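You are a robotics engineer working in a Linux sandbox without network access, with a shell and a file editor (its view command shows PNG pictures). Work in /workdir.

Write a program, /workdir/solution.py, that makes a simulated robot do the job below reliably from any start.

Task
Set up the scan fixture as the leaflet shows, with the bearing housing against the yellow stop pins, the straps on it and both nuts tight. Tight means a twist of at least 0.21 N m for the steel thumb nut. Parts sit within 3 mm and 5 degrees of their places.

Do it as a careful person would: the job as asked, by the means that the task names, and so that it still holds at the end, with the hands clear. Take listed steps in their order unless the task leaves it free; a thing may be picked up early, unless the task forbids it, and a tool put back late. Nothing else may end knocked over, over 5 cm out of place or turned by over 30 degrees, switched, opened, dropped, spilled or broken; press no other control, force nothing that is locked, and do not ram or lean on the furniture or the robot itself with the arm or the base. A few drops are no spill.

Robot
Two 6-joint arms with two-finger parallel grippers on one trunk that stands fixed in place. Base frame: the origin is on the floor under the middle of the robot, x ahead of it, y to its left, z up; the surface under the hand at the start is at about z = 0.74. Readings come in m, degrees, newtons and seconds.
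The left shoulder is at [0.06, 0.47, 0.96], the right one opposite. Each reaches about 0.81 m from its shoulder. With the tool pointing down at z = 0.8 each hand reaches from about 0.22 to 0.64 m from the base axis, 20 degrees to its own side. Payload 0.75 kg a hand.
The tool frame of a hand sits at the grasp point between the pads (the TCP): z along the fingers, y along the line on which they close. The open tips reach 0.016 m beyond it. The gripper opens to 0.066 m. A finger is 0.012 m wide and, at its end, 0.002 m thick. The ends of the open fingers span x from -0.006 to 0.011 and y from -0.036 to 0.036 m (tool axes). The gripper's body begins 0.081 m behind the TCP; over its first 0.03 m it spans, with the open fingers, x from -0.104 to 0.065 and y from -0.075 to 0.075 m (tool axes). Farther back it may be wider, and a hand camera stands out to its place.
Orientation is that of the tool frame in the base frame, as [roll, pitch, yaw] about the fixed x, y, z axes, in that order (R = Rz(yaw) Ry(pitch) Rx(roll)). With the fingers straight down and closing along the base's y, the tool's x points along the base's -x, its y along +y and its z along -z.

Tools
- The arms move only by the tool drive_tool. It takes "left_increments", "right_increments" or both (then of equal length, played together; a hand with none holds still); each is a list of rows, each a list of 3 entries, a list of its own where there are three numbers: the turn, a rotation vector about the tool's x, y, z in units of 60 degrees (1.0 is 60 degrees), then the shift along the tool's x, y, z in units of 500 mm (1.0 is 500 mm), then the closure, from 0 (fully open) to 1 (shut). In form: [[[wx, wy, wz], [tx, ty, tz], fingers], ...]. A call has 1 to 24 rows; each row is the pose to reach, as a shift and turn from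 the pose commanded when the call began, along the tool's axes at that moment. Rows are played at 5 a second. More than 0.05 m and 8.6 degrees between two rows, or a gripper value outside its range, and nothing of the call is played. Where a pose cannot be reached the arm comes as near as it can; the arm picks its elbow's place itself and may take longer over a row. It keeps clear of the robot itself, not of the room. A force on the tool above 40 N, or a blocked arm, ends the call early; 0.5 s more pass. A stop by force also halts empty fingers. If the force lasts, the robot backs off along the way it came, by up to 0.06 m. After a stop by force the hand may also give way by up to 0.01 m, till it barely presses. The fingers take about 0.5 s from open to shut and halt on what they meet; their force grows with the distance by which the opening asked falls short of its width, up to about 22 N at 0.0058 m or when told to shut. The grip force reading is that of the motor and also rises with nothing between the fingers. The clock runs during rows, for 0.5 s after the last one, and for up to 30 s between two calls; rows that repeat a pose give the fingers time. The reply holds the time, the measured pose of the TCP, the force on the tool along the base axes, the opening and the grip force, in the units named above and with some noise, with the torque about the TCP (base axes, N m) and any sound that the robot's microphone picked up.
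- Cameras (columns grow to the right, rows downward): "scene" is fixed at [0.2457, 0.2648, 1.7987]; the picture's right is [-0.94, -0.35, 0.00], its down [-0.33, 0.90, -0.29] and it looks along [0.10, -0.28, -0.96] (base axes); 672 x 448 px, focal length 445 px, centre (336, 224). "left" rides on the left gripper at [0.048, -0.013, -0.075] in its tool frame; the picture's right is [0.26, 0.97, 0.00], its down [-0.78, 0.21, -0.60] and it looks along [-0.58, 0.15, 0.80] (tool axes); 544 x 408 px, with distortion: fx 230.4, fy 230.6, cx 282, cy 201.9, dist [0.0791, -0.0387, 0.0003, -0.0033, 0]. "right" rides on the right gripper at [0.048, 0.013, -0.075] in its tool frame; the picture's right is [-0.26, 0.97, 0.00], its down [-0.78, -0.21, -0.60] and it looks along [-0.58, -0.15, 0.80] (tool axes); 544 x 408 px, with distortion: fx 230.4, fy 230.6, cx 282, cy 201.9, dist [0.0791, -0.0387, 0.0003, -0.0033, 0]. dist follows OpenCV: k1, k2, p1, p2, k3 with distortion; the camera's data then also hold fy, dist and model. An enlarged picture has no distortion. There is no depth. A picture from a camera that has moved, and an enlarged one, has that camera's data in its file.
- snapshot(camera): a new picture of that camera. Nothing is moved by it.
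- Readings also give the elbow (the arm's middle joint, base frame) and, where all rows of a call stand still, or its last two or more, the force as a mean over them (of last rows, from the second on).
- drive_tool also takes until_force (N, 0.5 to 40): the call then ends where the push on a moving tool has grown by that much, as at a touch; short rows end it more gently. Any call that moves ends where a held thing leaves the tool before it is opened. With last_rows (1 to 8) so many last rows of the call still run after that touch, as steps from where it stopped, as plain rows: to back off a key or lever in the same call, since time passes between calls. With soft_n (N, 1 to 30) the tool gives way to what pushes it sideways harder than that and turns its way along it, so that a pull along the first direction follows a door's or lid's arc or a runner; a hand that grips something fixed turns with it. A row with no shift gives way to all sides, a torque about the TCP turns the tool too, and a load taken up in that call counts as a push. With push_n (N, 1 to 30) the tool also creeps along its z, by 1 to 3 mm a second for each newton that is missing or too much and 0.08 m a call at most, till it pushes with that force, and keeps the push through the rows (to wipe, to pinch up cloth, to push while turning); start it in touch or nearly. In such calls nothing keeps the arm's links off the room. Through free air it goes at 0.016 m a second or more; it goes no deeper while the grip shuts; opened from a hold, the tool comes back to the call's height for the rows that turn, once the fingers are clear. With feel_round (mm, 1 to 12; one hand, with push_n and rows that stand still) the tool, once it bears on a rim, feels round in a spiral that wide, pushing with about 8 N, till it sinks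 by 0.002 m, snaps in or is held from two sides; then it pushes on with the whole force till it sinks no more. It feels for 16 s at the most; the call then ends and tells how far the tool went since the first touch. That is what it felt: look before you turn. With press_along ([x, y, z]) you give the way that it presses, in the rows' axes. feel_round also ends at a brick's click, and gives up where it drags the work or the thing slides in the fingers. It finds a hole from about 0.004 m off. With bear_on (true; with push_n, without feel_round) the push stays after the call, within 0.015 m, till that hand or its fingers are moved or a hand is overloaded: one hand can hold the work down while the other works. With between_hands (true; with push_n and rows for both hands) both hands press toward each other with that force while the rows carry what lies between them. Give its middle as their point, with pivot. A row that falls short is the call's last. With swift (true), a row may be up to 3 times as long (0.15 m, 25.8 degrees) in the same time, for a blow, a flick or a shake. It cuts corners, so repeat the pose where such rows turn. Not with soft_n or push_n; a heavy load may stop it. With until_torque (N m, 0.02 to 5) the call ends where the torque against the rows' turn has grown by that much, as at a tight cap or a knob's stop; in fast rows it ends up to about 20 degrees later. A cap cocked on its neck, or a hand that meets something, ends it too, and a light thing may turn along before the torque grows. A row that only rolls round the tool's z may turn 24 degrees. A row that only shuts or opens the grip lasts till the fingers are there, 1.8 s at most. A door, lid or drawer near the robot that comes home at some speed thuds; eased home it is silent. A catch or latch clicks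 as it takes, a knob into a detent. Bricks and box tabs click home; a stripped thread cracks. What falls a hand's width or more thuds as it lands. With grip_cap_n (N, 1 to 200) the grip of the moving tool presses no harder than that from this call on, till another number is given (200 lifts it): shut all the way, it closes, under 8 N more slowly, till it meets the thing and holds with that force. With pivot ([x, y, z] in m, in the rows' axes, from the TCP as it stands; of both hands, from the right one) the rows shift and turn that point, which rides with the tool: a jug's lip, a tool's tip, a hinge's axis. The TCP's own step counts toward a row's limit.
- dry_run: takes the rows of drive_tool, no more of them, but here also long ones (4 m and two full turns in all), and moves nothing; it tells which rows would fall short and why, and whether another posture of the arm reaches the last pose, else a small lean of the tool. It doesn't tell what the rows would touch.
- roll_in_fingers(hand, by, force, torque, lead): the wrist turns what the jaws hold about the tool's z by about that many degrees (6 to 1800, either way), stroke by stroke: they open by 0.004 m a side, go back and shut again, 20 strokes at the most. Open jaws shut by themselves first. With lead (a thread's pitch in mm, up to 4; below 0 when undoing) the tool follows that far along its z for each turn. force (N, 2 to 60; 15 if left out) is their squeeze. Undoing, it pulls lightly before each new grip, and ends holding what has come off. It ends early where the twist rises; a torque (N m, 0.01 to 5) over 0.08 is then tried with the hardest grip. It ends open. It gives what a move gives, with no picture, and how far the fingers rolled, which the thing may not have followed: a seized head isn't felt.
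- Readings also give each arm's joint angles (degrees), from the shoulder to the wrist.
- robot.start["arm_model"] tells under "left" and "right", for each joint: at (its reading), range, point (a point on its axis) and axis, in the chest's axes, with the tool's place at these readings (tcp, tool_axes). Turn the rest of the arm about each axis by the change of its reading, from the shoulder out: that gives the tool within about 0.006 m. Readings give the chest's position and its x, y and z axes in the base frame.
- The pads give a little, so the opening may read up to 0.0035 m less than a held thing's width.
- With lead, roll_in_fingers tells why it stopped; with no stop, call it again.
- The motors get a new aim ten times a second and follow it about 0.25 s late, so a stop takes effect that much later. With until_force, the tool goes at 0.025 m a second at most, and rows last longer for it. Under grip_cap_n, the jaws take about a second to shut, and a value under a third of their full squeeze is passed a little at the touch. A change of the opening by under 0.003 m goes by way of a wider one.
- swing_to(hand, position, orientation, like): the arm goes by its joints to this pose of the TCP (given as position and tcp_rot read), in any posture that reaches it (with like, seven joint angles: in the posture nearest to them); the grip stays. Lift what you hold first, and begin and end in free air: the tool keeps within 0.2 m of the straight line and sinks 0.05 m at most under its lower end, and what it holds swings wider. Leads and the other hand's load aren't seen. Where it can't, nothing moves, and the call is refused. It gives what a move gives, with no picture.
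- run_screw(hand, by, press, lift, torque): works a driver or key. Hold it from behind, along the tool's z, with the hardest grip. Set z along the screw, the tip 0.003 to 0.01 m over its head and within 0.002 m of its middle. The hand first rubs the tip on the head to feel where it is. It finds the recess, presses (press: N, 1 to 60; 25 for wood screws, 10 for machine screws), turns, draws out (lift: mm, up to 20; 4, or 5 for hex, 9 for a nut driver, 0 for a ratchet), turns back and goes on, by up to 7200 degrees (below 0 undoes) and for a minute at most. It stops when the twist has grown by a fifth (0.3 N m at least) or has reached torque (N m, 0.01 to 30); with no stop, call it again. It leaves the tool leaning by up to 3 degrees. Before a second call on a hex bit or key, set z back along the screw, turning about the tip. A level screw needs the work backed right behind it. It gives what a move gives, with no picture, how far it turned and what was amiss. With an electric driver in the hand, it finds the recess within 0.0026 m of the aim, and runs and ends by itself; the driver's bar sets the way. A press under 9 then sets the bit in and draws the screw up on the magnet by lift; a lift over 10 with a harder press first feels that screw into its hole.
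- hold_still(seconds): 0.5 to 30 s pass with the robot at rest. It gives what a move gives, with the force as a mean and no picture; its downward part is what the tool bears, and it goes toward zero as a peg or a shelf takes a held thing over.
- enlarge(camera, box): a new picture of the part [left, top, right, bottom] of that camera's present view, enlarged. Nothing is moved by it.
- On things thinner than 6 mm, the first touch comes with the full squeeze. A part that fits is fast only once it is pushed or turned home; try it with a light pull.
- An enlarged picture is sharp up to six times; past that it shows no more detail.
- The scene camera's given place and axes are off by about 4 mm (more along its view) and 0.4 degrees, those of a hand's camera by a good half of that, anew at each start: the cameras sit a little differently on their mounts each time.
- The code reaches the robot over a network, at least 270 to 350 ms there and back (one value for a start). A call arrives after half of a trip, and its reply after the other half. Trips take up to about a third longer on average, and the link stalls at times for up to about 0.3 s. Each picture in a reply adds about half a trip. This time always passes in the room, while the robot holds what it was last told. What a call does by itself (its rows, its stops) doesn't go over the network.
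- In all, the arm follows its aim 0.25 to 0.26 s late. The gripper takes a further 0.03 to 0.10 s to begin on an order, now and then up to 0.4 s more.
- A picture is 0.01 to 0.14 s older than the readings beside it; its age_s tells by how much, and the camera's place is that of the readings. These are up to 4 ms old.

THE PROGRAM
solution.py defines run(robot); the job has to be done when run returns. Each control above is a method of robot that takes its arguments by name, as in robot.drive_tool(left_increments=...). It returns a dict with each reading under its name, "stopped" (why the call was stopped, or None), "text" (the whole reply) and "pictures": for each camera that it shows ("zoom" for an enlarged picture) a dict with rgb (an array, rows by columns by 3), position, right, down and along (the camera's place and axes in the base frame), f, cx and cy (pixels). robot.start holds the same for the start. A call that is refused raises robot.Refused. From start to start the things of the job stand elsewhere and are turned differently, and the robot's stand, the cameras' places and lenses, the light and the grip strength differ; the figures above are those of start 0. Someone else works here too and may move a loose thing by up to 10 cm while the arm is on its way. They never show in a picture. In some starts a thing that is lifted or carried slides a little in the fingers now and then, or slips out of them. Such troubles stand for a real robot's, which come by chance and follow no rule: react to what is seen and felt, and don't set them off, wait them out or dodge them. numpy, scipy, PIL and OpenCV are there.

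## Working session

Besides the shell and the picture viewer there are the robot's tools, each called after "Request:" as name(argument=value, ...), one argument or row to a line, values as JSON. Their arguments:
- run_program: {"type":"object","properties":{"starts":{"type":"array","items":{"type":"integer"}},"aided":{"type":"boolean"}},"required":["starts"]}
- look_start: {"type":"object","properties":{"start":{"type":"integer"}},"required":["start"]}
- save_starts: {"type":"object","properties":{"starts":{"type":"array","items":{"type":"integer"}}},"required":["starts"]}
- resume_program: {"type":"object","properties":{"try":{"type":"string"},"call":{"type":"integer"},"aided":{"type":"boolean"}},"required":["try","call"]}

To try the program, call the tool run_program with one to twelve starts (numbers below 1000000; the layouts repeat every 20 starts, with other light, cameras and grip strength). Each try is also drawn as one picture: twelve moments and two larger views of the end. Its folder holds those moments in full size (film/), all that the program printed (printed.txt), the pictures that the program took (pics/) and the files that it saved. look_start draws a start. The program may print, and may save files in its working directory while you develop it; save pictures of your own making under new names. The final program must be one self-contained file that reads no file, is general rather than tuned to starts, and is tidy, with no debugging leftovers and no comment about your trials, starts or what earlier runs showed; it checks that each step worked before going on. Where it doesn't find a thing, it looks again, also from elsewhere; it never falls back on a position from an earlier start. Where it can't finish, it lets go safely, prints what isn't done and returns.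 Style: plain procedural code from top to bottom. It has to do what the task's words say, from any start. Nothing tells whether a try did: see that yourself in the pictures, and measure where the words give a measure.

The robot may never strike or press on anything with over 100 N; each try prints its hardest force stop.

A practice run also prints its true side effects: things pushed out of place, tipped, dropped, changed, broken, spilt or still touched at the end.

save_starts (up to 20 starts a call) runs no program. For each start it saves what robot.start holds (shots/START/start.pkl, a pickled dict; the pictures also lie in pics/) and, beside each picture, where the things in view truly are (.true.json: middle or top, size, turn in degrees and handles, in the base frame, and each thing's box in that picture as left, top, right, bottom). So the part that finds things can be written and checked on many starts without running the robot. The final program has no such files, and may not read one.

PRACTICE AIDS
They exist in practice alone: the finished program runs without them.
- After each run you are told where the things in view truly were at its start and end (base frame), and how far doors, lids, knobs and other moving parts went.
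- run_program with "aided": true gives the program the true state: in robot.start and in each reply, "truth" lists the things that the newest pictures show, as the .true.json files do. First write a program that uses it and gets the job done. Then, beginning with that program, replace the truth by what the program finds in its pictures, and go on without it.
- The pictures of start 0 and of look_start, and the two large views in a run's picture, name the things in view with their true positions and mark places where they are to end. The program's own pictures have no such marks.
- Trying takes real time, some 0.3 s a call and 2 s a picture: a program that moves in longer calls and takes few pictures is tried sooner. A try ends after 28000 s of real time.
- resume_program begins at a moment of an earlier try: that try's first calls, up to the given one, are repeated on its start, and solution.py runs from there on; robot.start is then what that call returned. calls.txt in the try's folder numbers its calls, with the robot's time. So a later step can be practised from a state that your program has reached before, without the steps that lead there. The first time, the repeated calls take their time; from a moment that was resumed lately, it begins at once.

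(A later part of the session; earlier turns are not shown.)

```bash
cd /workdir; cat dev/core.py
```

```text
"""Sets up scan fixture 4 (bearing housing) as its leaflet shows.

All places are in the world frame: the base frame, shifted so that the middle of the hole plate lies at PLATE.
Each hand camera is calibrated against the plate, which gives the true pose of the hand from the joint readings.
"""
import functools
import itertools

import cv2
import numpy as np
from scipy.optimize import least_squares
from scipy.spatial.transform import Rotation

# ---------------------------------------------------------------- the robot

SIDE = {'left': 1.0, 'right': -1.0}
OTHER = {'left': 'right', 'right': 'left'}
UPPER_ARM = np.array([0.05955, 0.0, 0.3])
FOREARM = 0.3
HAND = 0.1997
REACH = 0.81
FULL_OPENING = 0.066
UP = np.array([0.0, 0.0, 1.0])
SOFTNESS = np.radians([0.2, 0.145, 0.17, 0.5, 0.78, 3.0])

# Arm errors: joint zeros, base shift, base tilt, camera shift, camera turn, link lengths, give under gravity.
ERROR_PRIOR = np.r_[np.radians([1, 1, 1, 3, 3, 4]), [0.01] * 3, [0.002] * 2, [0.004] * 3, [0.004] * 3,
                    [0.002] * 2, np.radians([0.03, 0.1, 0.3, 0.3])]

S = {}


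class Trouble(Exception):
    """A step did not work."""


class Dropped(Trouble):
    """The part has left the fingers."""


def rot(vector):
    return cv2.Rodrigues(np.asarray(vector, float))[0]


def rotvec(matrix):
    return Rotation.from_matrix(matrix).as_rotvec()


def about_y(angle):
    c, s = np.cos(angle), np.sin(angle)
    return np.array([[c, 0, s], [0, 1, 0], [-s, 0, c]])


def about_z(angle):
    c, s = np.cos(angle), np.sin(angle)
    return np.array([[c, -s, 0], [s, c, 0], [0, 0, 1]])


def unit(vector):
    return vector / (np.linalg.norm(vector, axis=-1, keepdims=True) + 1e-12)


def wrap(angle, period=2 * np.pi):
    return (angle + period / 2) % period - period / 2


def shoulder(hand):
    return np.array([0.06, 0.47 * SIDE[hand], 0.96])


def bearing(hand, point):
    return np.arctan2(point[1] - shoulder(hand)[1], point[0] - shoulder(hand)[0])


def tool_axes(heading, lean):
    """Fingers down, then leaning towards the heading; the jaws close level and across it."""
    return about_z(heading) @ about_y(np.pi - lean)


def chain(hand, q, longer=(0.0, 0.0)):
    """Tool place, tool axes, and a point on and the direction of each joint axis."""
    m = -SIDE[hand]
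    r1 = about_z(m * q[0])
    r2 = r1 @ about_y(q[1])
    r3 = r2 @ about_y(q[2])
    r5 = r3 @ about_z(m * q[3]) @ about_y(q[4])
    r6 = r5 @ about_z(m * q[5])
    top = shoulder(hand)
    elbow = top + r2 @ UPPER_ARM + r2[:, 2] * longer[0]
    wrist = elbow + r3[:, 2] * (FOREARM + longer[1])
    points = np.array([top, top, elbow, wrist, wrist, wrist])
    axes = np.array([m * UP, r2[:, 1], r3[:, 1], m * r3[:, 2], r5[:, 1], m * r6[:, 2]])
    return wrist + r6[:, 2] * HAND, r6, points, axes


def nominal_joints(hand, place, axes, longer=(0.0, 0.0)):
    m = -SIDE[hand]
    w = place - axes[:, 2] * HAND - shoulder(hand)
    heading = np.arctan2(w[1], w[0])
    upper, lower = np.linalg.norm(UPPER_ARM + UP * longer[0]), FOREARM + longer[1]
    crank = np.arctan2(UPPER_ARM[0], UPPER_ARM[2] + longer[0])
    bend = np.arccos(np.clip((w @ w - upper ** 2 - lower ** 2) / (2 * upper * lower), -1, 0.999))
    lift = np.arctan2(np.hypot(w[0], w[1]), w[2]) - np.arctan2(lower * np.sin(bend), upper + lower * np.cos(bend))
    wrist = (about_z(heading) @ about_y(lift + bend)).T @ axes
    return np.array([m * heading, lift - crank, bend + crank, m * np.arctan2(wrist[1, 2], wrist[0, 2]),
                     np.arccos(np.clip(wrist[2, 2], -1, 1)), m * np.arctan2(wrist[2, 1], -wrist[2, 0])])


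def gravity_torques(hand, q):
    place, axes, points, joint_axes = chain(hand, q)
    masses = np.array([0.8, 0.85, 0.85, S[hand]['load']])
    centres = np.array([(points[0] + points[2]) / 2, (points[2] + points[3]) / 2,
                        points[3] + axes @ [-0.015, 0, 0.085], place + axes[:, 2] * 0.008])
    carried = masses * (np.array([1, 2, 5, 5]) >= np.arange(6)[:, None])
    moment = carried @ centres - carried.sum(1)[:, None] * points
    return 9.81 * (moment[:, 0] * joint_axes[:, 1] - moment[:, 1] * joint_axes[:, 0])


def camera_pose(hand, q, errors=None, torques=None):
    """True pose of the hand camera at these joint readings."""
    e = S[hand]['errors'] if errors is None else errors
    torques = gravity_torques(hand, q) if torques is None else torques
    place, axes = chain(hand, q + e[:6] + np.r_[0, e[19:23], 0] * torques, e[17:19])[:2]
    tilt = rot([e[9], e[10], 0])
    mount = S[hand]['seen_mount']
    place = place + axes @ (mount[0] + e[11:14]) - shoulder(hand)
    return shoulder(hand) + e[6:9] + tilt @ place, tilt @ axes @ rot(e[14:17]) @ mount[1]


def tool_pose(hand, q=None):
    """True pose of the tool at these joint readings, or as it stands."""
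    place, axes = camera_pose(hand, S[hand]['q'] if q is None else q)
    seen = S[hand]['seen_mount']
    axes = axes @ seen[1].T
    return place - axes @ seen[0], axes


def joints_for(hand, place, axes):
    """The joint readings at which the tool truly has this pose."""
    e, offset = S[hand]['errors'], S[hand]['seen_mount'][0]
    tilt = rot([e[9], e[10], 0])
    place = shoulder(hand) + (place + axes @ offset - shoulder(hand) - e[6:9]) @ tilt
    axes = tilt.T @ axes @ rot(-e[14:17])
    q = nominal_joints(hand, place - axes @ (offset + e[11:14]), axes, e[17:19]) - e[:6]
    return q - np.r_[0, e[19:23], 0] * gravity_torques(hand, q)


def strain(q):
    """How near the arm is to the end of its reach: 0 is at ease, 1 the most that it can work at."""
    return max((np.degrees(q[1]) - 58) / 11.5, (42 - np.degrees(q[2])) / 18, 0)


def in_range(q):
    """The joint angles, with the elbow bent as much more as the shoulder's limit and the arm's length need."""
    more = max(2 * (q[1] - np.radians(69.5)), np.radians(22) - q[2], 0)
    return q + more * np.array([0, -0.5, 1, 0, -0.5 * np.cos(q[3]), 0])


def take_readings(reply):
    """Joint angles, sharpened with the finer reading of the tool's pose."""
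    S['reply'] = reply
    for hand in SIDE:
        q = np.radians(np.delete(reply[hand + '_joint angles'], 2))
        place, axes, points, joint_axes = chain(hand, q)
        read_axes = Rotation.from_euler('xyz', reply[hand + '_tcp_rot'], degrees=True).as_matrix()
        weight = np.repeat([10.0, 1.0], 3)
        jacobian = np.hstack([np.cross(joint_axes, place - points), joint_axes]).T * weight[:, None]
        miss = np.r_[reply[hand + '_position'] - place, rotvec(read_axes @ axes.T)] * weight
        S[hand]['q'] = q + np.linalg.solve(jacobian.T @ jacobian + np.eye(6), jacobian.T @ miss)
        S[hand]['opening'] = reply[hand + '_opening']


# ---------------------------------------------------------------- moving

def droop(hand, q):
    """How far each joint hangs from its aim, and how much more it trails because of friction."""
    g = gravity_torques(hand, q)
    hang = np.radians([0, 0.1, -0.09, 0, -0.1, 0]) + SOFTNESS * g
    drag = np.radians([0.27, 0, 0, 0.08, 0.02, 0.25] + np.array([0, 0.098, 0.1, 0.3, 0.3, 0]) * np.abs(g))
    return hang + S[hand]['bias'], drag


def in_steps(hand, last, aim):
    """Joint aims from one to the next, so close together that each step fits a row."""
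    (place, axes), (new_place, new_axes) = chain(hand, last)[:2], chain(hand, aim)[:2]
    most_turn = np.radians(20 if np.array_equal(aim[:5], last[:5]) else 8)
    size = max(np.linalg.norm(new_place - place) / 0.045, np.linalg.norm(rotvec(new_axes @ axes.T)) / most_turn,
               np.abs(aim - last).max() / np.radians(30))
    if size <= 1:
        return [aim]
    return [q for pair in itertools.pairwise(np.linspace(last, aim, int(size) + 2)) for q in in_steps(hand, *pair)]


def send(hand, aims, closure=None, **options):
    """Plays joint aims as rows, in as many calls as they need. Returns why it was stopped, if it was."""
    arm = S[hand]
    if closure is not None:
        arm['closure'] = float(np.clip(closure, 0, 1))
    joints = [arm['aim']]
    for aim in aims:
        joints += in_steps(hand, joints[-1], in_range(aim))
    poses = [chain(hand, q)[:2] for q in joints]
    for first in range(0, len(poses) - 1, 24):
        place, axes = poses[first]
        rows = [np.round([np.degrees(rotvec(axes.T @ r)) / 60, axes.T @ (p - place) / 0.5], 7).tolist() + [arm['closure']]
                for p, r in poses[first + 1:first + 25]]
        reply = S['robot'].drive_tool(**{hand + '_increments': rows}, **options)
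        take_readings(reply)
        arm['aim'] = joints[first + len(rows)]
        trace_call(hand)
        if reply['stopped']:
            trace('stopped', hand, reply['stopped'])
            arm['aim'], arm['synced'] = arm['q'] - droop(hand, arm['q'])[0], False
        if arm['held'] and (arm['opening'] < 0.006 or 'left the tool' in (reply['stopped'] or '')):
            raise Dropped('the %s slipped out of the fingers' % arm['held']['kind'])
        if reply['stopped']:
            return reply['stopped']
    return None


def follow(hand, path, closure=None, rest=1, learn=0.0, force=None, **options):
    """Leads the joints along a path of readings, aiming past their droop and friction.

    It ends with the friction slack, or pressing with the given force."""
    aims, last, push = [], S[hand]['q'], np.zeros(6)
    for q in path:
        hang, drag = droop(hand, q)
        push = np.clip(push + (q - last) / np.radians(0.12), -1, 1)
        aims.append(q - hang + push * drag)
        last = q
    if force is None:
        aims += [aims[-1]] * rest + [q - hang + 0.4 * push * drag]
    else:
        place, _, points, axes = chain(hand, q)
        aims += [aims[-1] + SOFTNESS * (np.cross(axes, place - points) @ force) * share for share in (0.3, 0.6, 1, 1)]
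    stopped = send(hand, aims, closure, **options)
    if learn and not stopped:
        S[hand]['bias'] = np.clip(S[hand]['bias'] + learn * np.clip(S[hand]['q'] - q, -0.01, 0.01), -0.012, 0.012)
        S[hand]['synced'] &= (np.abs(S[hand]['bias']) < 0.012).sum() > 3
    return stopped


def heading_of(axes):
    return np.arctan2(-axes[0, 1], axes[1, 1])


def upright(place, yaw=0.0):
    return np.array(place, float), about_z(yaw)


def yaw_of(pose):
    return np.arctan2(pose[1][1, 0], pose[1][0, 0])


def stands(pose):
    return bool(pose[1][2, 2] > 0.97)


def raised(pose, height):
    return pose[0] + UP * height, pose[1]


def line(hand, start, end, step=0.03):
    """Joint readings along the straight way between two true poses."""
    headings = [bearing(hand, place) + wrap(heading_of(axes) - bearing(hand, place)) for place, axes in (start, end)]
    first, last = about_z(-headings[0]) @ start[1], about_z(-headings[1]) @ end[1]
    tilt, swing = rotvec(first.T @ last), headings[1] - headings[0]
    count = int(max(np.linalg.norm(end[0] - start[0]) / step, np.linalg.norm([*tilt, swing]) / np.radians(7))) + 1
    poses = [(start[0] + (end[0] - start[0]) * share, about_z(headings[0] + swing * share) @ first @ rot(tilt * share))
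             for share in np.arange(1, count + 1) / count]
    return [joints_for(hand, *pose) for pose in poses]


def way(hand, *legs):
    """Joint readings along straight legs from where the tool is; each leg is a pose and a step length."""
    path, last = [], tool_pose(hand)
    for pose, step in legs:
        path += line(hand, last, pose, step)
        last = pose
    return path


def move(hand, pose, step=0.02, **options):
    return follow(hand, way(hand, (pose, step)), **options)


def synchronise(hand):
    """Makes the arm's aim known again; the hand must be in free air."""
    arm = S[hand]
    if arm['synced']:
        return
    arm['bias'] = arm['bias'] / 2
    aim = in_range(arm['q'] - droop(hand, arm['q'])[0])
    place, axes = chain(hand, aim)[:2]
    try:
        take_readings(S['robot'].swing_to(hand=hand, position=place.tolist(),
                                          orientation=Rotation.from_matrix(axes).as_euler('xyz', degrees=True).tolist()))
    except S['robot'].Refused as refusal:
        trace('swing refused', refusal)
        return
    arm['aim'], arm['synced'] = aim, True


def set_opening(hand, width, **options):
    send(hand, [S[hand]['aim']] * 2, 1 - width / FULL_OPENING, **options)


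def begin(robot):
    S.clear()
    S.update(robot=robot, things=[], blocks=[], rack_holes=[], doubted=np.zeros(3), lost_at=PLATE)
    for hand in SIDE:
        S[hand] = dict(errors=np.zeros(len(ERROR_PRIOR)), bias=np.zeros(6), closure=0.0, synced=False, views=[],
                       load=0.0, held=None, home=False)
    take_readings(robot.start)
    for hand, arm in ((hand, S[hand]) for hand in SIDE):
        place, axes = chain(hand, arm['q'])[:2]
        camera = given_pose(robot.start['pictures'][hand])
        arm['mount'] = arm['seen_mount'] = (axes.T @ (camera[0] - place), axes.T @ camera[1])
        arm['aim'] = arm['q'] - droop(hand, arm['q'])[0]
        arm['lens'] = {key: value for key, value in robot.start['pictures'][hand].items() if key != 'rgb'}
```

```bash
cd /workdir; cat dev/act.py
```

```text
# ---------------------------------------------------------------- going about and looking

CALIBRATION_VIEWS = ((0.44, 0.12, 0.92, 0, 0), (0.50, 0.12, 0.89, -25, 3), (0.54, 0.03, 0.89, 0, 32),
                     (0.60, 0.12, 0.89, -10, 28), (0.42, 0.03, 0.88, 40, 10), (0.45, 0.28, 0.90, -30, 10))
SURVEY_SPOTS = {'left': ((0.40, 0.21), (0.50, 0.27), (0.62, 0.28), (0.40, 0.34), (0.46, 0.12), (0.55, 0.42), (0.32, 0.1)),
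                'right': ((0.38, -0.26), (0.50, -0.26), (0.62, -0.24), (0.57, -0.40), (0.66, -0.14), (0.70, -0.34),
                          (0.43, -0.42), (0.44, -0.14), (0.30, -0.33), (0.34, -0.05))}
SUPPLIES = {'left': ('standoff', 'button', 'housing'), 'right': ('post', 'pin', 'sleeve', 'strap', 'nut')}


def nearest_hand(place):
    return 'left' if place[1] >= 0 else 'right'


def held_pose(hand):
    place, axes = tool_pose(hand)
    return place + axes @ S[hand]['grip'][0], axes @ S[hand]['grip'][1]


def note_grip(hand, pose):
    place, axes = tool_pose(hand)
    S[hand]['grip'] = (pose[0] - place) @ axes, axes.T @ pose[1]
    S[hand]['held']['pose'] = pose


def above_all(hand, pose):
    """The pose, raised until the hand and what it holds clear everything on the table."""
    points = gripper_points(FULL_OPENING)
    if S[hand]['held']:
        points = np.vstack([points, body_of(dict(S[hand]['held'], pose=S[hand]['grip']))])
    return raised(pose, max(CLEAR_HEIGHT - pose[0][2] - (points @ pose[1].T)[:, 2].min(), 0))


def fly(hand, pose, opening=None):
    """Takes the hand up, across and down to a pose."""
    arm = S[hand]
    for _ in range(3):
        if not arm['synced']:
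            move(hand, above_all(hand, tool_pose(hand)))
            synchronise(hand)
        if opening is not None and abs(arm['opening'] - opening) > 0.002 and tool_pose(hand)[0][2] < CLEAR_HEIGHT:
            move(hand, above_all(hand, tool_pose(hand)))
        legs = (above_all(hand, tool_pose(hand)), 0.02), (above_all(hand, pose), 0.04), (pose, 0.015)
        if not follow(hand, way(hand, *legs), None if opening is None else 1 - opening / FULL_OPENING, learn=0.3):
            return
    raise Trouble('the %s arm is blocked' % hand)


def go_home(hand):
    if not S[hand]['home']:
        fly(hand, (np.array([0.3, 0.42 * SIDE[hand], 1.0]), tool_axes(0, 0)))
        S[hand]['home'] = True


def travel(hand, pose, opening=None):
    """Takes the hand to a pose over the table, with the other hand out of the way."""
    go_home(OTHER[hand])
    S[hand]['home'] = False
    fly(hand, pose, opening)


def calibrate_fingers(hand):
    fits = []
    for x, y, turn in ((0.3, 0.42, 0), (0.3, 0.42, -0.7), (0.3, 0.3, 0.5), (0.36, 0.42, 1.2)):
        fly(hand, (np.array([x, y * SIDE[hand], 1.0]), tool_axes(turn * SIDE[hand], 0)), FULL_OPENING)
        fits.append(find_fingers(photograph(hand, [130, 80, 430, 305])))
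        trace('fingers', hand, round(fits[-1][0], 2), (S[hand]['mount'][0] - fits[-1][1][0]) * 1000)
        if fits[-1][0] > 0.52:
            break
    S[hand]['seen_mount'] = max(fits, key=lambda fit: fit[0])[1]
    S[hand]['home'] = len(fits) < 3


def calibrate(hand):
    side = SIDE[hand]
    for x, y, z, turn, lean in CALIBRATION_VIEWS * 2:
        place = np.array([x, y * side, z])
        travel(hand, (place, tool_axes(bearing(hand, place) + np.radians(turn) * side, np.radians(lean))))
        learn_from_plate(photograph(hand), rough=True)
        if len(S[hand]['views']) == len(CALIBRATION_VIEWS):
            return
    if len(S[hand]['views']) < 3:
        raise Trouble('the %s camera does not find the hole plate' % hand)


def face(hand, spot, turn, least_lean, distance):
    """Turns the hand's camera to a spot, from this far off and with the hand turned so far from its bearing."""
    offset, axes = S[hand]['mount']
    ray = axes @ unit(np.array([0, -0.4, 1]))
    for share, lean in itertools.product((1, 0.6, 0.3), np.radians(np.arange(least_lean, 45, 2))):
        tool = tool_axes(bearing(hand, spot) + turn * share, lean)
        pose = above_all(hand, (spot - tool @ (offset + ray * distance), tool))
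        if strain(joints_for(hand, *pose)) < 0.7:
            break
    travel(hand, pose, FULL_OPENING)


def views_of(hand, points, margin):
    """Enlarged pictures of these points from three sides."""
    pictures = []
    for turn, lean in ((-1.0, 12), (1.0, 12), (0, -12)):
        face(hand, points.mean(0), turn * SIDE[hand], lean, 0.19)
        pictures.append(close_up(hand, points, margin))
    return pictures


def look_over(hand, spot, kinds, turn=0.0):
    """Looks down on a spot of the table and takes stock of these kinds of part round it."""
    spot = np.r_[spot[:2], RACK]
    face(hand, spot, turn, -12, 0.26)
    for box in ([0, 0, 300, 225], [244, 0, 544, 225], [130, 110, 430, 335]):
        picture = photograph(hand, box)
        for kind in kinds:
            if kind != 'housing':
                take_stock(picture, kind, spot)
    if 'housing' in kinds:
        take_stock(photograph(hand), 'housing', spot)


def survey(hand, kinds, turns=(0, 0.5, -0.5)):
    """Looks over one side of the table until all parts of these kinds are found."""
    for turn, spot in itertools.product(turns, SURVEY_SPOTS[hand]):
        if any(missing(kind) for kind in kinds):
            look_over(hand, spot, kinds, turn)


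def find_again(kind):
    """Looks for the parts of this kind that are not where they were."""
    place = S['lost_at']
    look_over(nearest_hand(place), place, [kind])
    survey(nearest_hand(place), [kind], (0,))


def lose(part):
    S['lost_at'] = part['pose'][0]
    forget(part)


# ---------------------------------------------------------------- taking parts

def settle(hand, pose, across, height, tries):
    """Corrects the tool's place until it is within these distances, across and in height. Returns what is left."""
    miss = tool_pose(hand)[0] - pose[0]
    for _ in range(tries):
        trace('   miss', miss * 1000)
        if np.hypot(*miss[:2]) < across and abs(miss[2]) < height:
            break
        move(hand, pose, 0.004, learn=0.3)
        miss = tool_pose(hand)[0] - pose[0]
    return miss


def shut_on(hand, kind):
    """Shuts the jaws. Returns whether they stand as they do with such a part between them."""
    send(hand, [S[hand]['aim']], 1.0)
    trace('   shut', round(S[hand]['opening'] * 1000, 1))
    return -0.005 < S[hand]['opening'] - 2 * SHAPES[kind]['radius'] < 0.004


def release(hand, kind):
    """Lets go without a jerk and lifts the hand straight off."""
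    pose = tool_pose(hand)
    S[hand].update(held=None, load=0.0)
    if kind == 'housing':
        set_opening(hand, opening_for(kind))
    else:
        follow(hand, [S[hand]['q']], 1 - opening_for(kind) / FULL_OPENING, rest=3)
    move(hand, raised(pose, 0.04), 0.008)


def hover(hand, part, axes):
    pose = grip_pose(part['kind'], part['pose'], axes)
    travel(hand, raised(pose, max(body_of(part)[:, 2].max() + 0.028 - pose[0][2], 0.035)), opening_for(part['kind']))


def grasp(hand, part, axes):
    """Goes down on the part and grips it. Returns whether it is between the fingers."""
    kind, pose = part['kind'], grip_pose(part['kind'], part['pose'], axes)
    follow(hand, way(hand, (raised(pose, 0.02), 0.01), (pose, 0.005)), learn=0.3)
    if settle(hand, pose, 0.0018, 0.0011, 4)[2] > 0.004 or not shut_on(hand, kind):
        trace('   no grip', (tool_pose(hand)[0] - pose[0]) * 1000)
        release(hand, kind)
        return False
    S[hand].update(held=part, load=0.4 * (kind == 'housing'))
    place, axes = tool_pose(hand)
    note_grip(hand, (part['pose'][0] - axes[:, 1] * ((part['pose'][0] - place) @ axes[:, 1]), part['pose'][1]))
    return True


def take(hand, part, axes):
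    """Looks at the part from close by, grips it and lifts it free. Returns whether that has worked."""
    kind, (place, turned) = part['kind'], part['pose']
    hover(hand, part, axes)
    found = confirm(close_up(hand, body_of(part), 0.012), part, 0.008)
    if not found and np.linalg.norm(place - S['doubted']) > 0.004:
        trace('not there', kind)
        S['doubted'] = place
        lose(part)
        return False
    part.update(found or {})
    trace('take', hand, kind, 'lean %.0f' % np.degrees(np.arccos(-axes[2, 2])), 'at', place * 1000, 'moved', (part['pose'][0] - place) * 1000, round(part['match'], 2))
    if not grasp(hand, part, part['pose'][1] @ turned.T @ axes):
        return False
    move(hand, raised(tool_pose(hand), rise_for(kind, part['pose']) + 0.012), 0.005)
    return True


def look_at_held(hand, floor=0.0):
    """Measures how the part sits in the fingers."""
    part = S[hand]['held']
    part['pose'] = held_pose(hand)
    picture = close_up(hand, body_of(part), 0.012)
    place, axes = tool_pose(hand)
    pivot, level = place + axes[:, 2] * GRIPS[part['kind']][2], about_z(heading_of(axes))
    boxy = SHAPES[part['kind']]['box'] is not None
    found = dict(part, match=0.4)
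    for slide, tilt, swivel in ((0.002, 0.04, 0.06), (0.004, 0.1, 0.3), (0.012, 0.12, 0.15), (0.008, 0.5, 0.3)):
        spread = [slide, 0.0015, slide, 0.01, tilt, swivel if boxy else 0.003]
        fitted = locate([picture], part, spread, floor, level, pivot)
        trace('   in hand', (fitted['pose'][0] - part['pose'][0]) @ level * 1000, np.degrees(rotvec(fitted['pose'][1] @ part['pose'][1].T) @ level), round(fitted['match'], 2))
        if fitted['match'] > found['match'] + 0.08:
            found = fitted
        if found['match'] > 0.7:
            break
    note_grip(hand, found['pose'])


# ---------------------------------------------------------------- setting parts

def tool_for(hand, pose, like):
    """The tool pose that gives the held part this pose; for a round part, the one with axes most like the given."""
    offset, axes = S[hand]['grip']
    tool = pose[1] @ axes.T
    if SHAPES[S[hand]['held']['kind']]['box'] is None:
        tool = Rotation.align_vectors(pose[1][:, 2], like @ axes[:, 2])[0].as_matrix() @ like
    return pose[0] - tool @ offset, tool


def offsets(kind, pose, seat):
    """How far a pose is from a seat: across, in height, and in angle."""
    angle = np.arccos(np.clip(pose[1][:, 2] @ seat[1][:, 2], -1, 1))
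    if SHAPES[kind]['box'] is not None:
        angle = max(angle, abs(wrap(yaw_of(pose) - yaw_of(seat), np.pi / 2 if kind == 'housing' else 2 * np.pi)))
    return np.array([np.linalg.norm((pose[0] - seat[0])[:2]), pose[0][2] - seat[0][2], angle])


def sits(part, seat):
    return part['match'] > 0.5 and (offsets(part['kind'], part['pose'], seat) < [0.003, 0.0025, np.radians(3.2)]).all()


def thread(hand, seat, like, shift):
    """Feeds the held part into its hole or over its stud. Returns whether it has gone in."""
    entry = raised(seat, rise_for(S[hand]['held']['kind'], seat))
    pose = tool_for(hand, (entry[0] + shift, entry[1]), like)
    move(hand, raised(pose, 0.004), 0.003, learn=0.3)
    settle(hand, raised(pose, 0.004), 0.0009, 0.003, 2)
    move(hand, raised(pose, -0.003), 0.0012, force=-2 * UP)
    trace('   fed', (held_pose(hand)[0] - entry[0]) * 1000, S['reply'][hand + '_ft_force'])
    return held_pose(hand)[0][2] - entry[0][2] < -0.0025


def press_home(hand, seat, like, forces):
    """Pushes the held part down on its seat, harder if it does not get there."""
    for force in forces:
        move(hand, raised(tool_for(hand, seat, like), -0.0005), 0.004, force=-force * UP)
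        trace('   pressed', (held_pose(hand)[0] - seat[0]) * 1000, S['reply'][hand + '_ft_force'])
        if held_pose(hand)[0][2] - seat[0][2] < 0.0015:
            return


def insert(hand, seat, like):
    """Puts the held part into its hole or over its stud, and sees that it is there before it is let go."""
    kind = S[hand]['held']['kind']
    rise = rise_for(kind, seat)
    shifts = [np.zeros(3)] * 3 + list(circle(6)[[0, 3, 1, 4, 2, 5]] * 0.0012) + list(circle(4) * 0.0022)
    for attempt, shift in enumerate(shifts):
        if thread(hand, seat, like, shift):
            if kind != 'nut':
                press_home(hand, seat, like, (5, 10))
            look_at_held(hand, seat[0][2])
            trace('   held off', offsets(kind, held_pose(hand), seat) * [1000, 1000, 57.3])
            if (offsets(kind, held_pose(hand), seat) < [0.004, max(rise - 0.003, 0.004), 0.2]).all():
                return level_out(hand, seat, like)
        elif attempt % 3 != 1:
            continue
        move(hand, tool_for(hand, raised(seat, rise + 0.006), like), 0.003)
        look_at_held(hand)
    raise Trouble('the %s does not go in' % kind)


def level_out(hand, seat, like):
    """Corrects what is left of the turn and the height of a part that is on its seat and still held."""
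    kind = S[hand]['held']['kind']
    for _ in range(3):
        _, height, angle = offsets(kind, held_pose(hand), seat)
        if kind == 'nut' or (height < 0.002 and (kind != 'strap' or angle < np.radians(2))):
            return
        move(hand, tool_for(hand, raised(seat, 0.003), like), 0.003)
        press_home(hand, seat, like, (5, 10))
        look_at_held(hand, seat[0][2])


def inspect(hand, part, pose):
    """Measures a part that was let go in this pose, from more sides if it doesn't seem to be there."""
    kind = part['kind']
    part['pose'] = pose
    rise = rise_for(kind, pose)
    swivel = 1e-6 if SHAPES[kind]['box'] is None and stands(pose) else 0.15
    spread = [0.0015, 0.0015, 0.004, 0.04, 0.04, swivel] if rise else [0.006, 0.006, 0.0005, 1e-6, 1e-6, swivel]
    found = locate([close_up(hand, body_of(part), 0.008)], part, spread, floor_under(kind, pose))
    trace('   sits', (found['pose'][0] - pose[0]) * 1000, np.degrees(rotvec(found['pose'][1] @ pose[1].T)), round(found['match'], 2))
    if not (sits(found, pose) if rise else found['match'] > 0.6):
        pictures = views_of(hand, body_of(part), 0.015)
        spread = [0.002, 0.002, 0.004, 0.08, 0.08, 2 * swivel] if rise else [0.008, 0.008, 0.003, 0.2, 0.2, 2 * swivel]
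        found = max((locate(pictures, dict(part, pose=raised(pose, height)), spread, floor_under(kind, pose), instead=part)
                     for height in np.arange(0, rise + 0.001, 0.006)), key=lambda fit: fit['match'])
        trace('   SITS AGAIN', (found['pose'][0] - pose[0]) * 1000, np.degrees(rotvec(found['pose'][1] @ pose[1].T)), round(found['match'], 2))
    part.update(found, pose=pose if rise and sits(found, pose) else found['pose'])
    if found['match'] < 0.5:
        lose(part)


def set_down(hand, end, like):
    """Carries the held part to its end, puts it there and looks at the result."""
    part = S[hand]['held']
    kind, rise = part['kind'], rise_for(part['kind'], end)
    if kind == 'housing':
        return set_housing(hand, end)
    travel(hand, tool_for(hand, raised(end, rise + 0.018), like))
    learn_from_plate(photograph(hand))
    look_at_held(hand)
    if rise:
        insert(hand, end, like)
    else:
        press_home(hand, end, like, (1.5, 3))
    if kind == 'nut' and on_stud(end[0]):
        return screw_on(hand, end)
    release(hand, kind)
    inspect(hand, part, end)


# ---------------------------------------------------------------- the housing

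def pin_gaps(pose):
    """How far the housing's flange in this pose is from each stop pin; below zero it leans on the pin."""
    pins = (np.array([hole(*cell) for cell in PIN_CELLS]) - pose[0]) @ pose[1]
    return np.abs(pins[:, :2]).max(1) - SHAPES['housing']['box'][1, 0] - SHAPES['pin']['radius']


def against_pins(pose, slack):
    return (np.abs(pin_gaps(pose) + 0.0006) < slack).all()


def lower_housing(hand, seat):
    """Sets the held housing down against the pins, anew until the readings show it there; dragging would tip the rests."""
    aim, level = np.zeros(3), held_pose(hand)[0][2]
    for attempt in range(16):
        pose = tool_for(hand, upright(np.r_[seat[0][:2] + aim[:2], level], yaw_of(seat) + aim[2]), None)
        legs = (raised(tool_pose(hand), 0.005), 0.002), (raised(pose, 0.005), 0.002), (raised(pose, -0.001), 0.0015)
        follow(hand, way(hand, *legs), force=-4 * UP)
        held = held_pose(hand)
        trace('   hop', (held[0] - seat[0]) * 1000, round(np.degrees(yaw_of(held) - yaw_of(seat)), 2), pin_gaps(held) * 1000, S['reply'][hand + '_ft_force'])
        if held[0][2] > level + 0.004:
            aim[:2] -= 0.002
        elif against_pins(held, 0.0005 + 0.00005 * attempt):
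            break
        else:
            aim -= 0.5 * np.r_[(held[0] - seat[0])[:2], wrap(yaw_of(held) - yaw_of(seat))]
        aim = np.clip(aim, [-0.006, -0.006, -0.04], [0.003, 0.003, 0.04])
    return held


def measure_housing(hand, part):
    """Fits the housing to pictures from above, each placed by the plate's marks round it."""
    pictures = []
    for turn in (-0.5, 0.5):
        face(hand, part['pose'][0] + [0.02, 0.02, 0], turn, -12, 0.22)
        pictures.append(photograph(hand))
        learn_from_plate(pictures[-1])
    part.update(locate(pictures, part, [0.004, 0.004, 0.0003, 1e-6, 1e-6, 0.05], part['pose'][0][2]))
    trace('   housing', part['pose'][0] * 1000, round(np.degrees(yaw_of(part['pose'])), 2), pin_gaps(part['pose']) * 1000, round(part['match'], 2), truth_of(hand, 'housing'))


def set_housing(hand, seat):
    """Puts the held housing on the buttons and against the pins, and sets it again until the pictures show it there."""
    part = S[hand]['held']
    short = seat[0] - [0.006, 0.006, 0], seat[1]
    travel(hand, tool_for(hand, raised(short, 0.04), None))
    look_at_held(hand)
    move(hand, tool_for(hand, raised(short, 0.025), None), 0.005, learn=0.3)
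    move(hand, tool_for(hand, short, None), 0.003, force=-2 * UP)
    trace('   down', (held_pose(hand)[0] - short[0]) * 1000)
    axes, error = tool_pose(hand)[1], np.zeros(3)
    for attempt in range(6):
        believed = lower_housing(hand, seat)
        release(hand, 'housing')
        part['pose'] = upright(np.r_[believed[0][:2], seat[0][2]], yaw_of(believed))
        measure_housing(hand, part)
        if part['match'] < 0.5:
            return lose(part)
        if against_pins(part['pose'], 0.0008 + 0.0001 * attempt):
            return part.update(state='set')
        error += 0.6 * (part['pose'][0] - believed[0]) * [1, 1, 0] * (attempt > 0)
        hover(hand, part, axes)
        if not grasp(hand, part, axes):
            return
        note_grip(hand, (held_pose(hand)[0] + error, held_pose(hand)[1]))
    raise Trouble('the housing does not come to lie against the pins')


# ---------------------------------------------------------------- the nuts

NUT_GRIP = 0.022
NUT_OPENING = 0.042
STROKE = 2.6
EDGE_GRIP = 0.0045
TIGHT = 0.40


def roll_to(hand, angle, rest=0, **options):
    """Turns the wrist alone until its joint's aim is this angle."""
    return send(hand, [np.r_[S[hand]['aim'][:5], angle]] * (1 + rest), **options)


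def twist(hand):
    """The torque with which the hand turns clockwise."""
    return S['reply'][hand + '_wrist_torque'][2]


def grip_nut(hand, seat, angle, aside=0.0):
    """Grips the nut with the wrist's joint at this angle, and its axis on the stud or so far aside along the pads."""
    axes = tool_axes(bearing(hand, seat[0]) + SIDE[hand] * angle, 0)
    pose = seat[0] + UP * NUT_GRIP + axes[:, 0] * aside, axes
    if not S[hand]['synced'] or np.linalg.norm((tool_pose(hand)[0] - seat[0])[:2]) > 0.004 and abs(S[hand]['q'][5] - angle) > 0.7:
        move(hand, raised(tool_pose(hand), 0.035), 0.01)
        synchronise(hand)
        follow(hand, way(hand, (raised(pose, 0.035), 0.01), (pose, 0.006)))
    else:
        roll_to(hand, angle)
    settle(hand, pose, 0.0012, 0.002, 4)
    return shut_on(hand, 'nut')


def run_down(hand, seat):
    """Turns the nut stroke by stroke until it resists. Returns whether it was between the fingers."""
    clockwise = -SIDE[hand]
    for _ in range(14):
        if not grip_nut(hand, seat, -clockwise * STROKE):
            return False
        resists = roll_to(hand, clockwise * STROKE, until_torque=0.12) or twist(hand) > 0.22
        trace('   stroke', round(np.degrees(S[hand]['q'][5])), twist(hand), S[hand]['opening'], (tool_pose(hand)[0] - seat[0]) * 1000)
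        set_opening(hand, NUT_OPENING)
        if resists:
            break
    return True


def pinch_up(hand, seat):
    """Twists the nut with the pads' edges in its knurl, which holds more than their faces. Returns the most torque."""
    twists = [0.0]
    if grip_nut(hand, seat, 0, EDGE_GRIP):
        while len(twists) < 8 and twists[-1] < TIGHT + 0.05 and S[hand]['opening'] > 0.0245:
            roll_to(hand, S[hand]['aim'][5] - SIDE[hand] * np.radians(4), 1)
            twists.append(twist(hand))
    trace('   bite', np.array(twists), (seat[0] - tool_pose(hand)[0]) @ tool_pose(hand)[1] * 1000, S['reply'][hand + '_ft_force'], truth_of(hand, 'nut', seat[0]))
    set_opening(hand, NUT_OPENING)
    return max(twists)


def screw_on(hand, seat):
    """Screws the nut that was just put on its stud down, until it has twice borne the torque of a tight nut."""
    nut = S[hand]['held']
    S[hand]['held'], nut['pose'] = None, seat
    follow(hand, [S[hand]['q']], 1 - NUT_OPENING / FULL_OPENING, rest=3)
    move(hand, (seat[0] + UP * NUT_GRIP, tool_axes(heading_of(tool_pose(hand)[1]), 0)), 0.004)
    torques = [0.0]
    while len(torques) < 12 and sum(torque >= TIGHT for torque in torques) < 2:
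        if max(torques[-2:]) < 0.2 and not run_down(hand, seat):
            break
        torques.append(pinch_up(hand, seat))
    release(hand, 'nut')
    inspect(hand, nut, seat)
    if max(torques) == 0:
        return lose(nut)
    if max(torques) < TIGHT - 0.07 or nut['pose'][0][2] > seat[0][2] + 0.004:
        raise Trouble('the nut does not screw down tight')
    nut['state'] = 'set'


# ---------------------------------------------------------------- the job

def fit(kind, seat):
    """Brings a part of this kind to its seat."""
    for _ in range(14):
        if missing(kind):
            find_again(kind)
        if not loose(kind):
            break
        if kind == 'housing':
            yaw = yaw_of(loose(kind)[0]['pose'])
            seat = upright(seat[0], yaw - wrap(yaw, np.pi / 2))
        route = plan_route(loose(kind), seat)
        if not route:
            raise Trouble('no hand can grip the %s where it lies' % kind)
        part, hand, take_axes, put_axes, end = route
        try:
            if take(hand, part, take_axes):
                set_down(hand, end, put_axes)
        except Dropped as drop:
            trace('DROPPED', drop, held_pose(hand)[0] * 1000)
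            part['pose'] = held_pose(hand)
            release(hand, kind)
            lose(part)
            checkpoint((kind, 'dropped'))
            record_drop(hand, part)
        if part['state'] == 'set' or (kind != 'housing' and part['pose'] is seat and sits(part, seat)):
            part['state'] = 'set'
            return
    raise Trouble('the %s could not be set' % kind)


def prepare():
    """Calibrates both arms and notes where the parts are."""
    note_fixed_things()
    for hand in SIDE:
        calibrate_fingers(hand)
    for hand in SIDE:
        calibrate(hand)
        survey(hand, SUPPLIES[hand])
        note_rack(SUPPLIES[hand][:2])
```

```bash
cd /workdir; cat dev/plan.py; cat dev/fallen.py
```

```text
# ---------------------------------------------------------------- the leaflet's steps

STOCK = {'post': 4, 'pin': 3, 'standoff': 3, 'sleeve': 2, 'strap': 2, 'housing': 1, 'nut': 2, 'button': 3}
STUDS = [PLATE + [-0.04, 0.1, 0], PLATE + [-0.04, -0.1, 0]]
PIN_CELLS = ((2, 1), (1, 2), (2, -1))


def hole(row, column):
    return HOLES[GRID.index((row, column))]


def seats():
    """The leaflet's steps in their order, as a kind of part and the pose in which it is to sit."""
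    red = [hole(1, 0), hole(-1, -1), hole(-1, 1)]
    steps = [('standoff', upright(place)) for place in red]
    steps += [('button', upright(place + UP * SHAPES['standoff']['top'])) for place in red]
    steps += [('pin', upright(hole(*cell))) for cell in PIN_CELLS]
    steps += [('sleeve', upright(stud)) for stud in STUDS]
    steps += [('housing', upright(PLATE + [0.001, 0.001, SHAPES['standoff']['top'] + SHAPES['button']['top']]))]
    steps += [('strap', upright(stud + UP * SHAPES['sleeve']['top'], -np.sign(stud[1]) * np.pi / 2)) for stud in STUDS]
    steps += [('nut', upright(stud + UP * (SHAPES['sleeve']['top'] + SHAPES['strap']['top']))) for stud in STUDS]
    return steps + [('post', upright(hole(*cell))) for cell in ((2, 3), (-2, 3), (2, -3), (-2, -3))]


def note_fixed_things():
    S['things'] += [dict(kind='stud', pose=upright(stud), state='fixed') for stud in STUDS]
    S['blocks'].append((PLATE - UP * 0.01, np.eye(3), np.array([0.105, 0.145, 0.01])))


def note_rack(kinds):
    places = np.array([part['pose'][0] for kind in kinds for part in loose(kind)])
    middle, size, angle = cv2.minAreaRect(places[:, :2].astype(np.float32))
    S['blocks'].append((np.r_[middle, RACK - 0.015], about_z(np.radians(angle)), np.r_[np.add(size, 0.054) / 2, 0.015]))
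    S['rack_holes'] += list(places)


# ---------------------------------------------------------------- planning grips

# Where a part is gripped: the height on the part, and the place on the pads (tool x and z) that its axis crosses.
GRIPS = {'post': (0.030, 0.002, 0.008), 'pin': (0.032, 0.002, 0.005), 'standoff': (0.015, 0.002, 0.007),
         'sleeve': (0.030, 0.002, 0.005), 'strap': (0.005, 0.003, 0.012), 'housing': (0.0355, 0.002, 0.007),
         'nut': (0.012, 0.0, 0.009), 'button': (0.005, 0.003, 0.012)}
BODY_POINTS = np.vstack([block(low, high, 12) for low, high in BODY]) / 1000
FAN = np.radians(sorted(range(-170, 181, 10), key=abs))
TABLE_SPOTS = ((0.38, 0), (0.34, -0.03), (0.39, -0.06), (0.33, -0.1), (0.31, 0.03), (0.38, 0.07))
WANTED_ROOM = 0.012
REGRIP_COST = 2.0
CLEAR_HEIGHT = 0.85


def box_gap(points, low, high):
    beyond = np.maximum(low - points, points - high)
    return np.linalg.norm(np.maximum(beyond, 0), axis=-1) + np.minimum(beyond.max(-1), 0)


def block_gaps(points):
    """Distances of points from the plate and the racks."""
    return np.array([box_gap((points - place) @ axes, -half, half) for place, axes, half in S['blocks']])


def thing_gaps(points, thing):
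    form, (place, axes) = SHAPES[thing['kind']], thing['pose']
    local = (points - place) @ axes
    flat = np.stack([np.hypot(local[:, 0], local[:, 1]), local[:, 2]], 1)
    gaps = box_gap(flat, np.array([-1, 0]), np.array([form['radius'], form['top']]))
    return gaps if form['box'] is None else np.minimum(gaps, box_gap(local, *form['box']))


def opening_for(kind):
    return min(2 * SHAPES[kind]['radius'] + (0.03 if kind == 'housing' else 0.016), FULL_OPENING)


@functools.cache
def gripper_points(opening):
    finger = np.vstack(finger_points(opening))
    return np.vstack([finger, finger * [1, -1, 1], BODY_POINTS])


def grip_pose(kind, pose, axes):
    """The tool pose with these axes that grips a part, with the fingertips clear of what it rests on."""
    height, x, z = GRIPS[kind] if stands(pose) else (max(GRIPS[kind][0], 0.007 * (kind == 'button')), 0.003, 0.012)
    place = pose[0] + pose[1][:, 2] * height - axes @ [x, 0, z]
    tips = place[2] + max(axes[2, 0], 0) * -0.002 + min(axes[2, 0], 0) * 0.009 + axes[2, 2] * 0.016
    return raised((place, axes), max(floor_under(kind, pose) + 0.001 + abs(axes[2, 1]) * opening_for(kind) / 2 - tips, 0))


def on_stud(place):
    return any(np.linalg.norm((place - stud)[:2]) < 0.006 for stud in STUDS)


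def rise_for(kind, pose):
    """How far a part must be lifted to come off its stud or out of its hole."""
    if not stands(pose):
        return 0.0
    return PLATE[2] + SHAPES['stud']['top'] - pose[0][2] if on_stud(pose[0]) else -SHAPES[kind]['foot']


def grip_cost(hand, part, pose, axes, bound):
    """What speaks against gripping the part in this pose with these axes; infinite if it can't be done within the bound."""
    kind, place = part['kind'], pose[0]
    lean, off = np.arccos(np.clip(-axes[2, 2], -1, 1)), wrap(heading_of(axes) - bearing(hand, place))
    cost = 1.5 * lean ** 2 + 0.1 * off ** 2 + min(lean * off, 1.3, key=abs) ** 2
    if cost > bound or lean > 1.35 or abs(axes[2, 1]) > 0.5 or abs(off) > 2.65:
        return np.inf
    tool = grip_pose(kind, pose, axes)
    if np.linalg.norm(tool[0] - axes[:, 2] * HAND - shoulder(hand)) > REACH - HAND + 0.005:
        return np.inf
    q = joints_for(hand, *tool)
    effort = max(strain(q), strain(joints_for(hand, *raised(tool, rise_for(kind, pose) + 0.01))))
    cost += 2.2 * effort ** 3
    if cost > bound or effort > 1 or q[2] > 2.6 or not 0.4 < q[4] < 2.0 or abs(q[5]) > 2.8:
        return np.inf
    points = tool[0] + gripper_points(opening_for(kind)) @ axes.T
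    cost += 100 * (points[:, 0] - 0.725 - 0.2 * (points[:, 2] - TABLE))[np.abs(points[:, 1]) < 0.35].max(initial=0)
    on_table = floor_under(kind, pose) < PLATE[2] - 0.003
    room = points[-len(BODY_POINTS):, 2].min() - (TABLE + 0.004 if on_table else RACK)
    points = points[points[:, 2] < CLEAR_HEIGHT]
    for thing in S['things']:
        if thing is not part and 0.008 < np.linalg.norm((thing['pose'][0] - place)[:2]) < 0.22:
            beside = thing['kind'] == 'housing' and place[2] > thing['pose'][0][2] + 0.003
            room = thing_gaps(points + UP * WANTED_ROOM * beside, thing).min(initial=room)
    if on_table:
        room = block_gaps(points).min(initial=room)
    return cost + 3 * max(1 - room / WANTED_ROOM, 0) ** 2 if room > 0.001 else np.inf


def cheapest_grip(hand, part, pose, grip, bound=np.inf):
    """The cost and the tool axes for a grip given in the part's frame; a round part may be turned about its own axis."""
    choices, best = [pose[1]], (np.inf, None)
    if SHAPES[part['kind']]['box'] is None:
        axis = pose[1][:, 2]
        lying = abs(axis[2]) < 0.9
        across = unit(np.cross(UP, axis) if lying else np.cross(axis, about_z(bearing(hand, pose[0]))[:, 0]))
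        frame = np.stack([np.cross(across, axis), across, axis], 1)
        choices = [frame @ about_z(angle) for angle in ((0, np.pi) if lying else FAN)]
    for axes in choices:
        cost = grip_cost(hand, part, pose, axes @ grip, min(bound, best[0]))
        if cost < best[0]:
            best = cost, axes @ grip
    return best


def grips_for(hand, kind, start, final):
    """Tool axes in the part's own frame, each with what speaks against it."""
    leans = np.arange(0, 58, 3) if stands(start) else np.arange(-180, 180, 4)
    turns = [(0, 0)]
    if kind == 'nut' and final:
        leans = np.arange(0, 6.1, 1.5)
    if kind == 'housing':
        turns = [(0, bearing(hand, start[0]) - yaw_of(start) + angle) for angle in FAN[:19]]
    if kind == 'strap':
        askew = np.radians([0] + [10, -10, 20, -20] * stands(start) + [30, -30, 40, -40] * (stands(start) and not final))
        turns = [(4 * angle ** 2, flip + angle) for angle in askew for flip in (0, np.pi)]
    return [(cost, tool_axes(turn, lean)) for lean in np.radians(leans) for cost, turn in turns]


def best_leg(starts, goals, bound=np.inf):
    """The best single carry of a part from one of its starts to one of the goals, each given with its further cost.

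    Returns the whole cost, the part, the hand, the tool axes for taking and for putting, and the goal."""
    best = (np.inf,)
    for (part, start), (onward, end), hand in itertools.product(starts, sorted(goals, key=lambda goal: goal[0]), SIDE):
        if max(np.linalg.norm(pose[0] - shoulder(hand)) for pose in (start, end)) > REACH:
            continue
        for cost, grip in grips_for(hand, part['kind'], start, onward == 0) if onward < min(best[0], bound) else []:
            put = cheapest_grip(hand, part, end, grip, min(best[0], bound) - onward - cost)
            if np.isfinite(put[0]):
                cost += onward + put[0]
                taken = cheapest_grip(hand, part, start, grip, min(best[0], bound) - cost)
                if cost + taken[0] < best[0]:
                    best = cost + taken[0], part, hand, taken[1], put[1], end
    return best


def resting_places(part, tilt=0.0):
    """Free poses in which a part can rest between two grips, upright or tilted so far about its own y."""
    kind, form = part['kind'], SHAPES[part['kind']]
    places = [np.array([x, y, TABLE]) for x, y in TABLE_SPOTS]
    if form['foot'] < 0 and not tilt:
        places = list(HOLES[(HOLES[:, 0] < 0.5) & ((HOLE_MARKS == 'plain') | (kind == 'post'))]) + S['rack_holes']
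    for place, yaw in itertools.product(places, np.radians(np.arange(0, 360, 45) if kind == 'strap' or tilt else [0])):
        pose = place, about_z(yaw) @ about_y(tilt)
        pose = raised(pose, place[2] - floor_under(kind, pose))
        body = body_of(dict(part, pose=pose))
        gaps = [thing_gaps(body, thing).min() for thing in S['things'] if thing is not part]
        gaps += [block_gaps(body).min()] if place[2] == TABLE else []
        if min(gaps) > 0.008 and (tilt or np.linalg.norm(pose[0] - part['pose'][0]) > 0.01):
            yield pose


def plan_route(parts, seat):
    """The next carry on the best way of one of these parts to the seat.

    A part may rest on the way to change hands or grips; one that has fallen over may also be laid down anew.
    A strap on its back is stood on its tip, leaning so that it falls the right way up."""
    starts = [(part, part['pose']) for part in parts if best_leg([(part, part['pose'])], [(1, part['pose'])])[1:]]
    part, goals = parts[0], [(0, seat)]
    best = best_leg(starts, goals)
    for tilt in np.radians([0, 65, 180] if part['kind'] == 'strap' else [0, 90]):
        if best[0] < REGRIP_COST or (tilt and np.isfinite(best[0])) or part['kind'] == 'housing' or not starts:
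            break
        topples = part['kind'] == 'strap' and 0 < tilt < np.pi / 2
        goals += [(REGRIP_COST + (0 if topples else best_leg([(part, rest)], goals, best[0] - REGRIP_COST)[0]), rest)
                  for rest in resting_places(part, tilt)]
        best = best_leg(starts, goals)
    return best[1:]


# ---------------------------------------------------------------- finding a part that has fallen

def floor_at(points):
    """The height of the table, the plate, a rack or the housing's flange under each point."""
    flanges = [(place, axes, SHAPES['housing']['box'][1]) for thing in S['things'] if thing['kind'] == 'housing'
               for place, axes in [thing['pose']]]
    heights = np.full(points.shape[:-1], TABLE)
    for place, axes, half in S['blocks'] + flanges:
        over = (np.abs((points - place)[..., :2] @ axes[:2, :2]) < half[:2]).all(-1)
        heights[over] = np.maximum(heights[over], place[2] + half[2])
    return heights


def ways_to_lie(kind):
    """Axes in which such a part may come to rest, each with the depth to which it may sink into a hole."""
    if kind == 'housing':
        return [(about_z(yaw), 0) for yaw in np.radians(np.arange(0, 90, 4))]
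    yaws = np.radians(np.arange(0, 360, 15))
    if kind == 'strap':
        return [(rot(UP * yaw) @ rot(tilt), 0) for yaw in yaws for tilt in ((0, 0, 0), (0, 0.4, 0), (0, -0.4, 0), (1.57, 0, 0))]
    ways = [(about_z(yaw) @ about_y(tilt), 0) for yaw in yaws for tilt in np.radians([30, 62, 88, 118])]
    return ways + [(np.eye(3), 0), (np.eye(3), -SHAPES[kind]['foot']), (about_y(np.pi), 0)]


def hide_known(picture):
    """Takes the edges of the things whose places are known out of the picture."""
    known = np.zeros(picture['rgb'].shape[:2], np.uint8)
    for thing in S['things']:
        if thing['kind'] != 'housing':
            body = body_of(thing)
            pixels = project(picture, body[body[:, 2] > floor_under(thing['kind'], thing['pose']) - 0.001])
            cv2.fillConvexPoly(known, cv2.convexHull(np.clip(pixels, -9000, 9000).astype(np.int32)), 1)
    return dict(picture, edges=np.where(cv2.dilate(known, np.ones((7, 7)))[..., None], np.nan, picture['edges']))


def likely_poses(pictures, kind, middle, half, step):
    """For each way to lie, how well the part's outline falls on edges round the middle, where best, and in which pose."""
    places = level_grid(middle, (half, half), step).reshape(-1, 3)
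    guesses = []
    for axes, depth in ways_to_lie(kind):
        body = body_points(kind) @ axes.T
        support = body[np.argsort(body[:, 2], kind='stable')[:len(body) // 2:len(body) // 30]]
        origins = places - body.mean(0)
        origins[:, 2] = (floor_at(origins[:, None] + support) - support[:, 2]).max(1) - depth
        model, merit = np.r_[np.median(origins, 0)], np.zeros(len(places))
        for picture in pictures:
            points, normals, _ = seen_edges(picture, dict(kind=kind, pose=(model, axes)), model[2] + support[0, 2] + depth, [])
            few, scale = slice(None, None, len(points) // 50 + 1), picture['f'] / np.linalg.norm(model - picture['pose'][0])
            steps = edge_steps(picture, project(picture, origins[:, None] + points[few] - model), normals[few], 0.6 * step * scale)
            merit += np.nan_to_num(steps / (steps + 1.5), nan=0.2).mean(1)
        for _ in range(3):
            best = merit.argmax()
            guesses.append((merit[best], places[best], (origins[best], axes)))
            merit[np.linalg.norm(places - places[best], axis=1) < 0.02] = 0
    return sorted(guesses, key=lambda guess: -guess[0])


def misfit(part):
    """How far the part in its pose would float over, or sink into, what is under it; a peg may be in a hole."""
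    body = body_of(part)
    heights = body[:, 2] - floor_at(body)
    return max(heights.min(), -np.percentile(heights[body_points(part['kind'])[:, 2] >= 0], 10))


def find_fallen(pictures, kind, middle, half):
    """The best fit of a part of this kind in any pose round the middle."""
    pictures = [hide_known(picture) for picture in pictures]
    spots, fits = [], []
    for _, spot, _ in likely_poses(pictures, kind, middle, half, 0.003):
        if len(spots) < 4 and all(np.linalg.norm(spot - other) > 0.012 for other in spots):
            spots.append(spot)
    for spot in spots:
        for _, _, pose in likely_poses(pictures, kind, spot, 0.01, 0.0012)[:6]:
            part = dict(kind=kind, pose=pose, state='loose', seen=S['reply']['t'])
            for share in (1, 0.4):
                floor, pivot = floor_at(body_of(part)).min(), body_of(part).mean(0)
                part = locate(pictures, part, np.repeat([0.003, 0.3], 3) * share, floor, pivot=pivot)
            fits.append(dict(part, match=part['match'] - 50 * max(misfit(part) - 0.002, 0)))
    return fits
```

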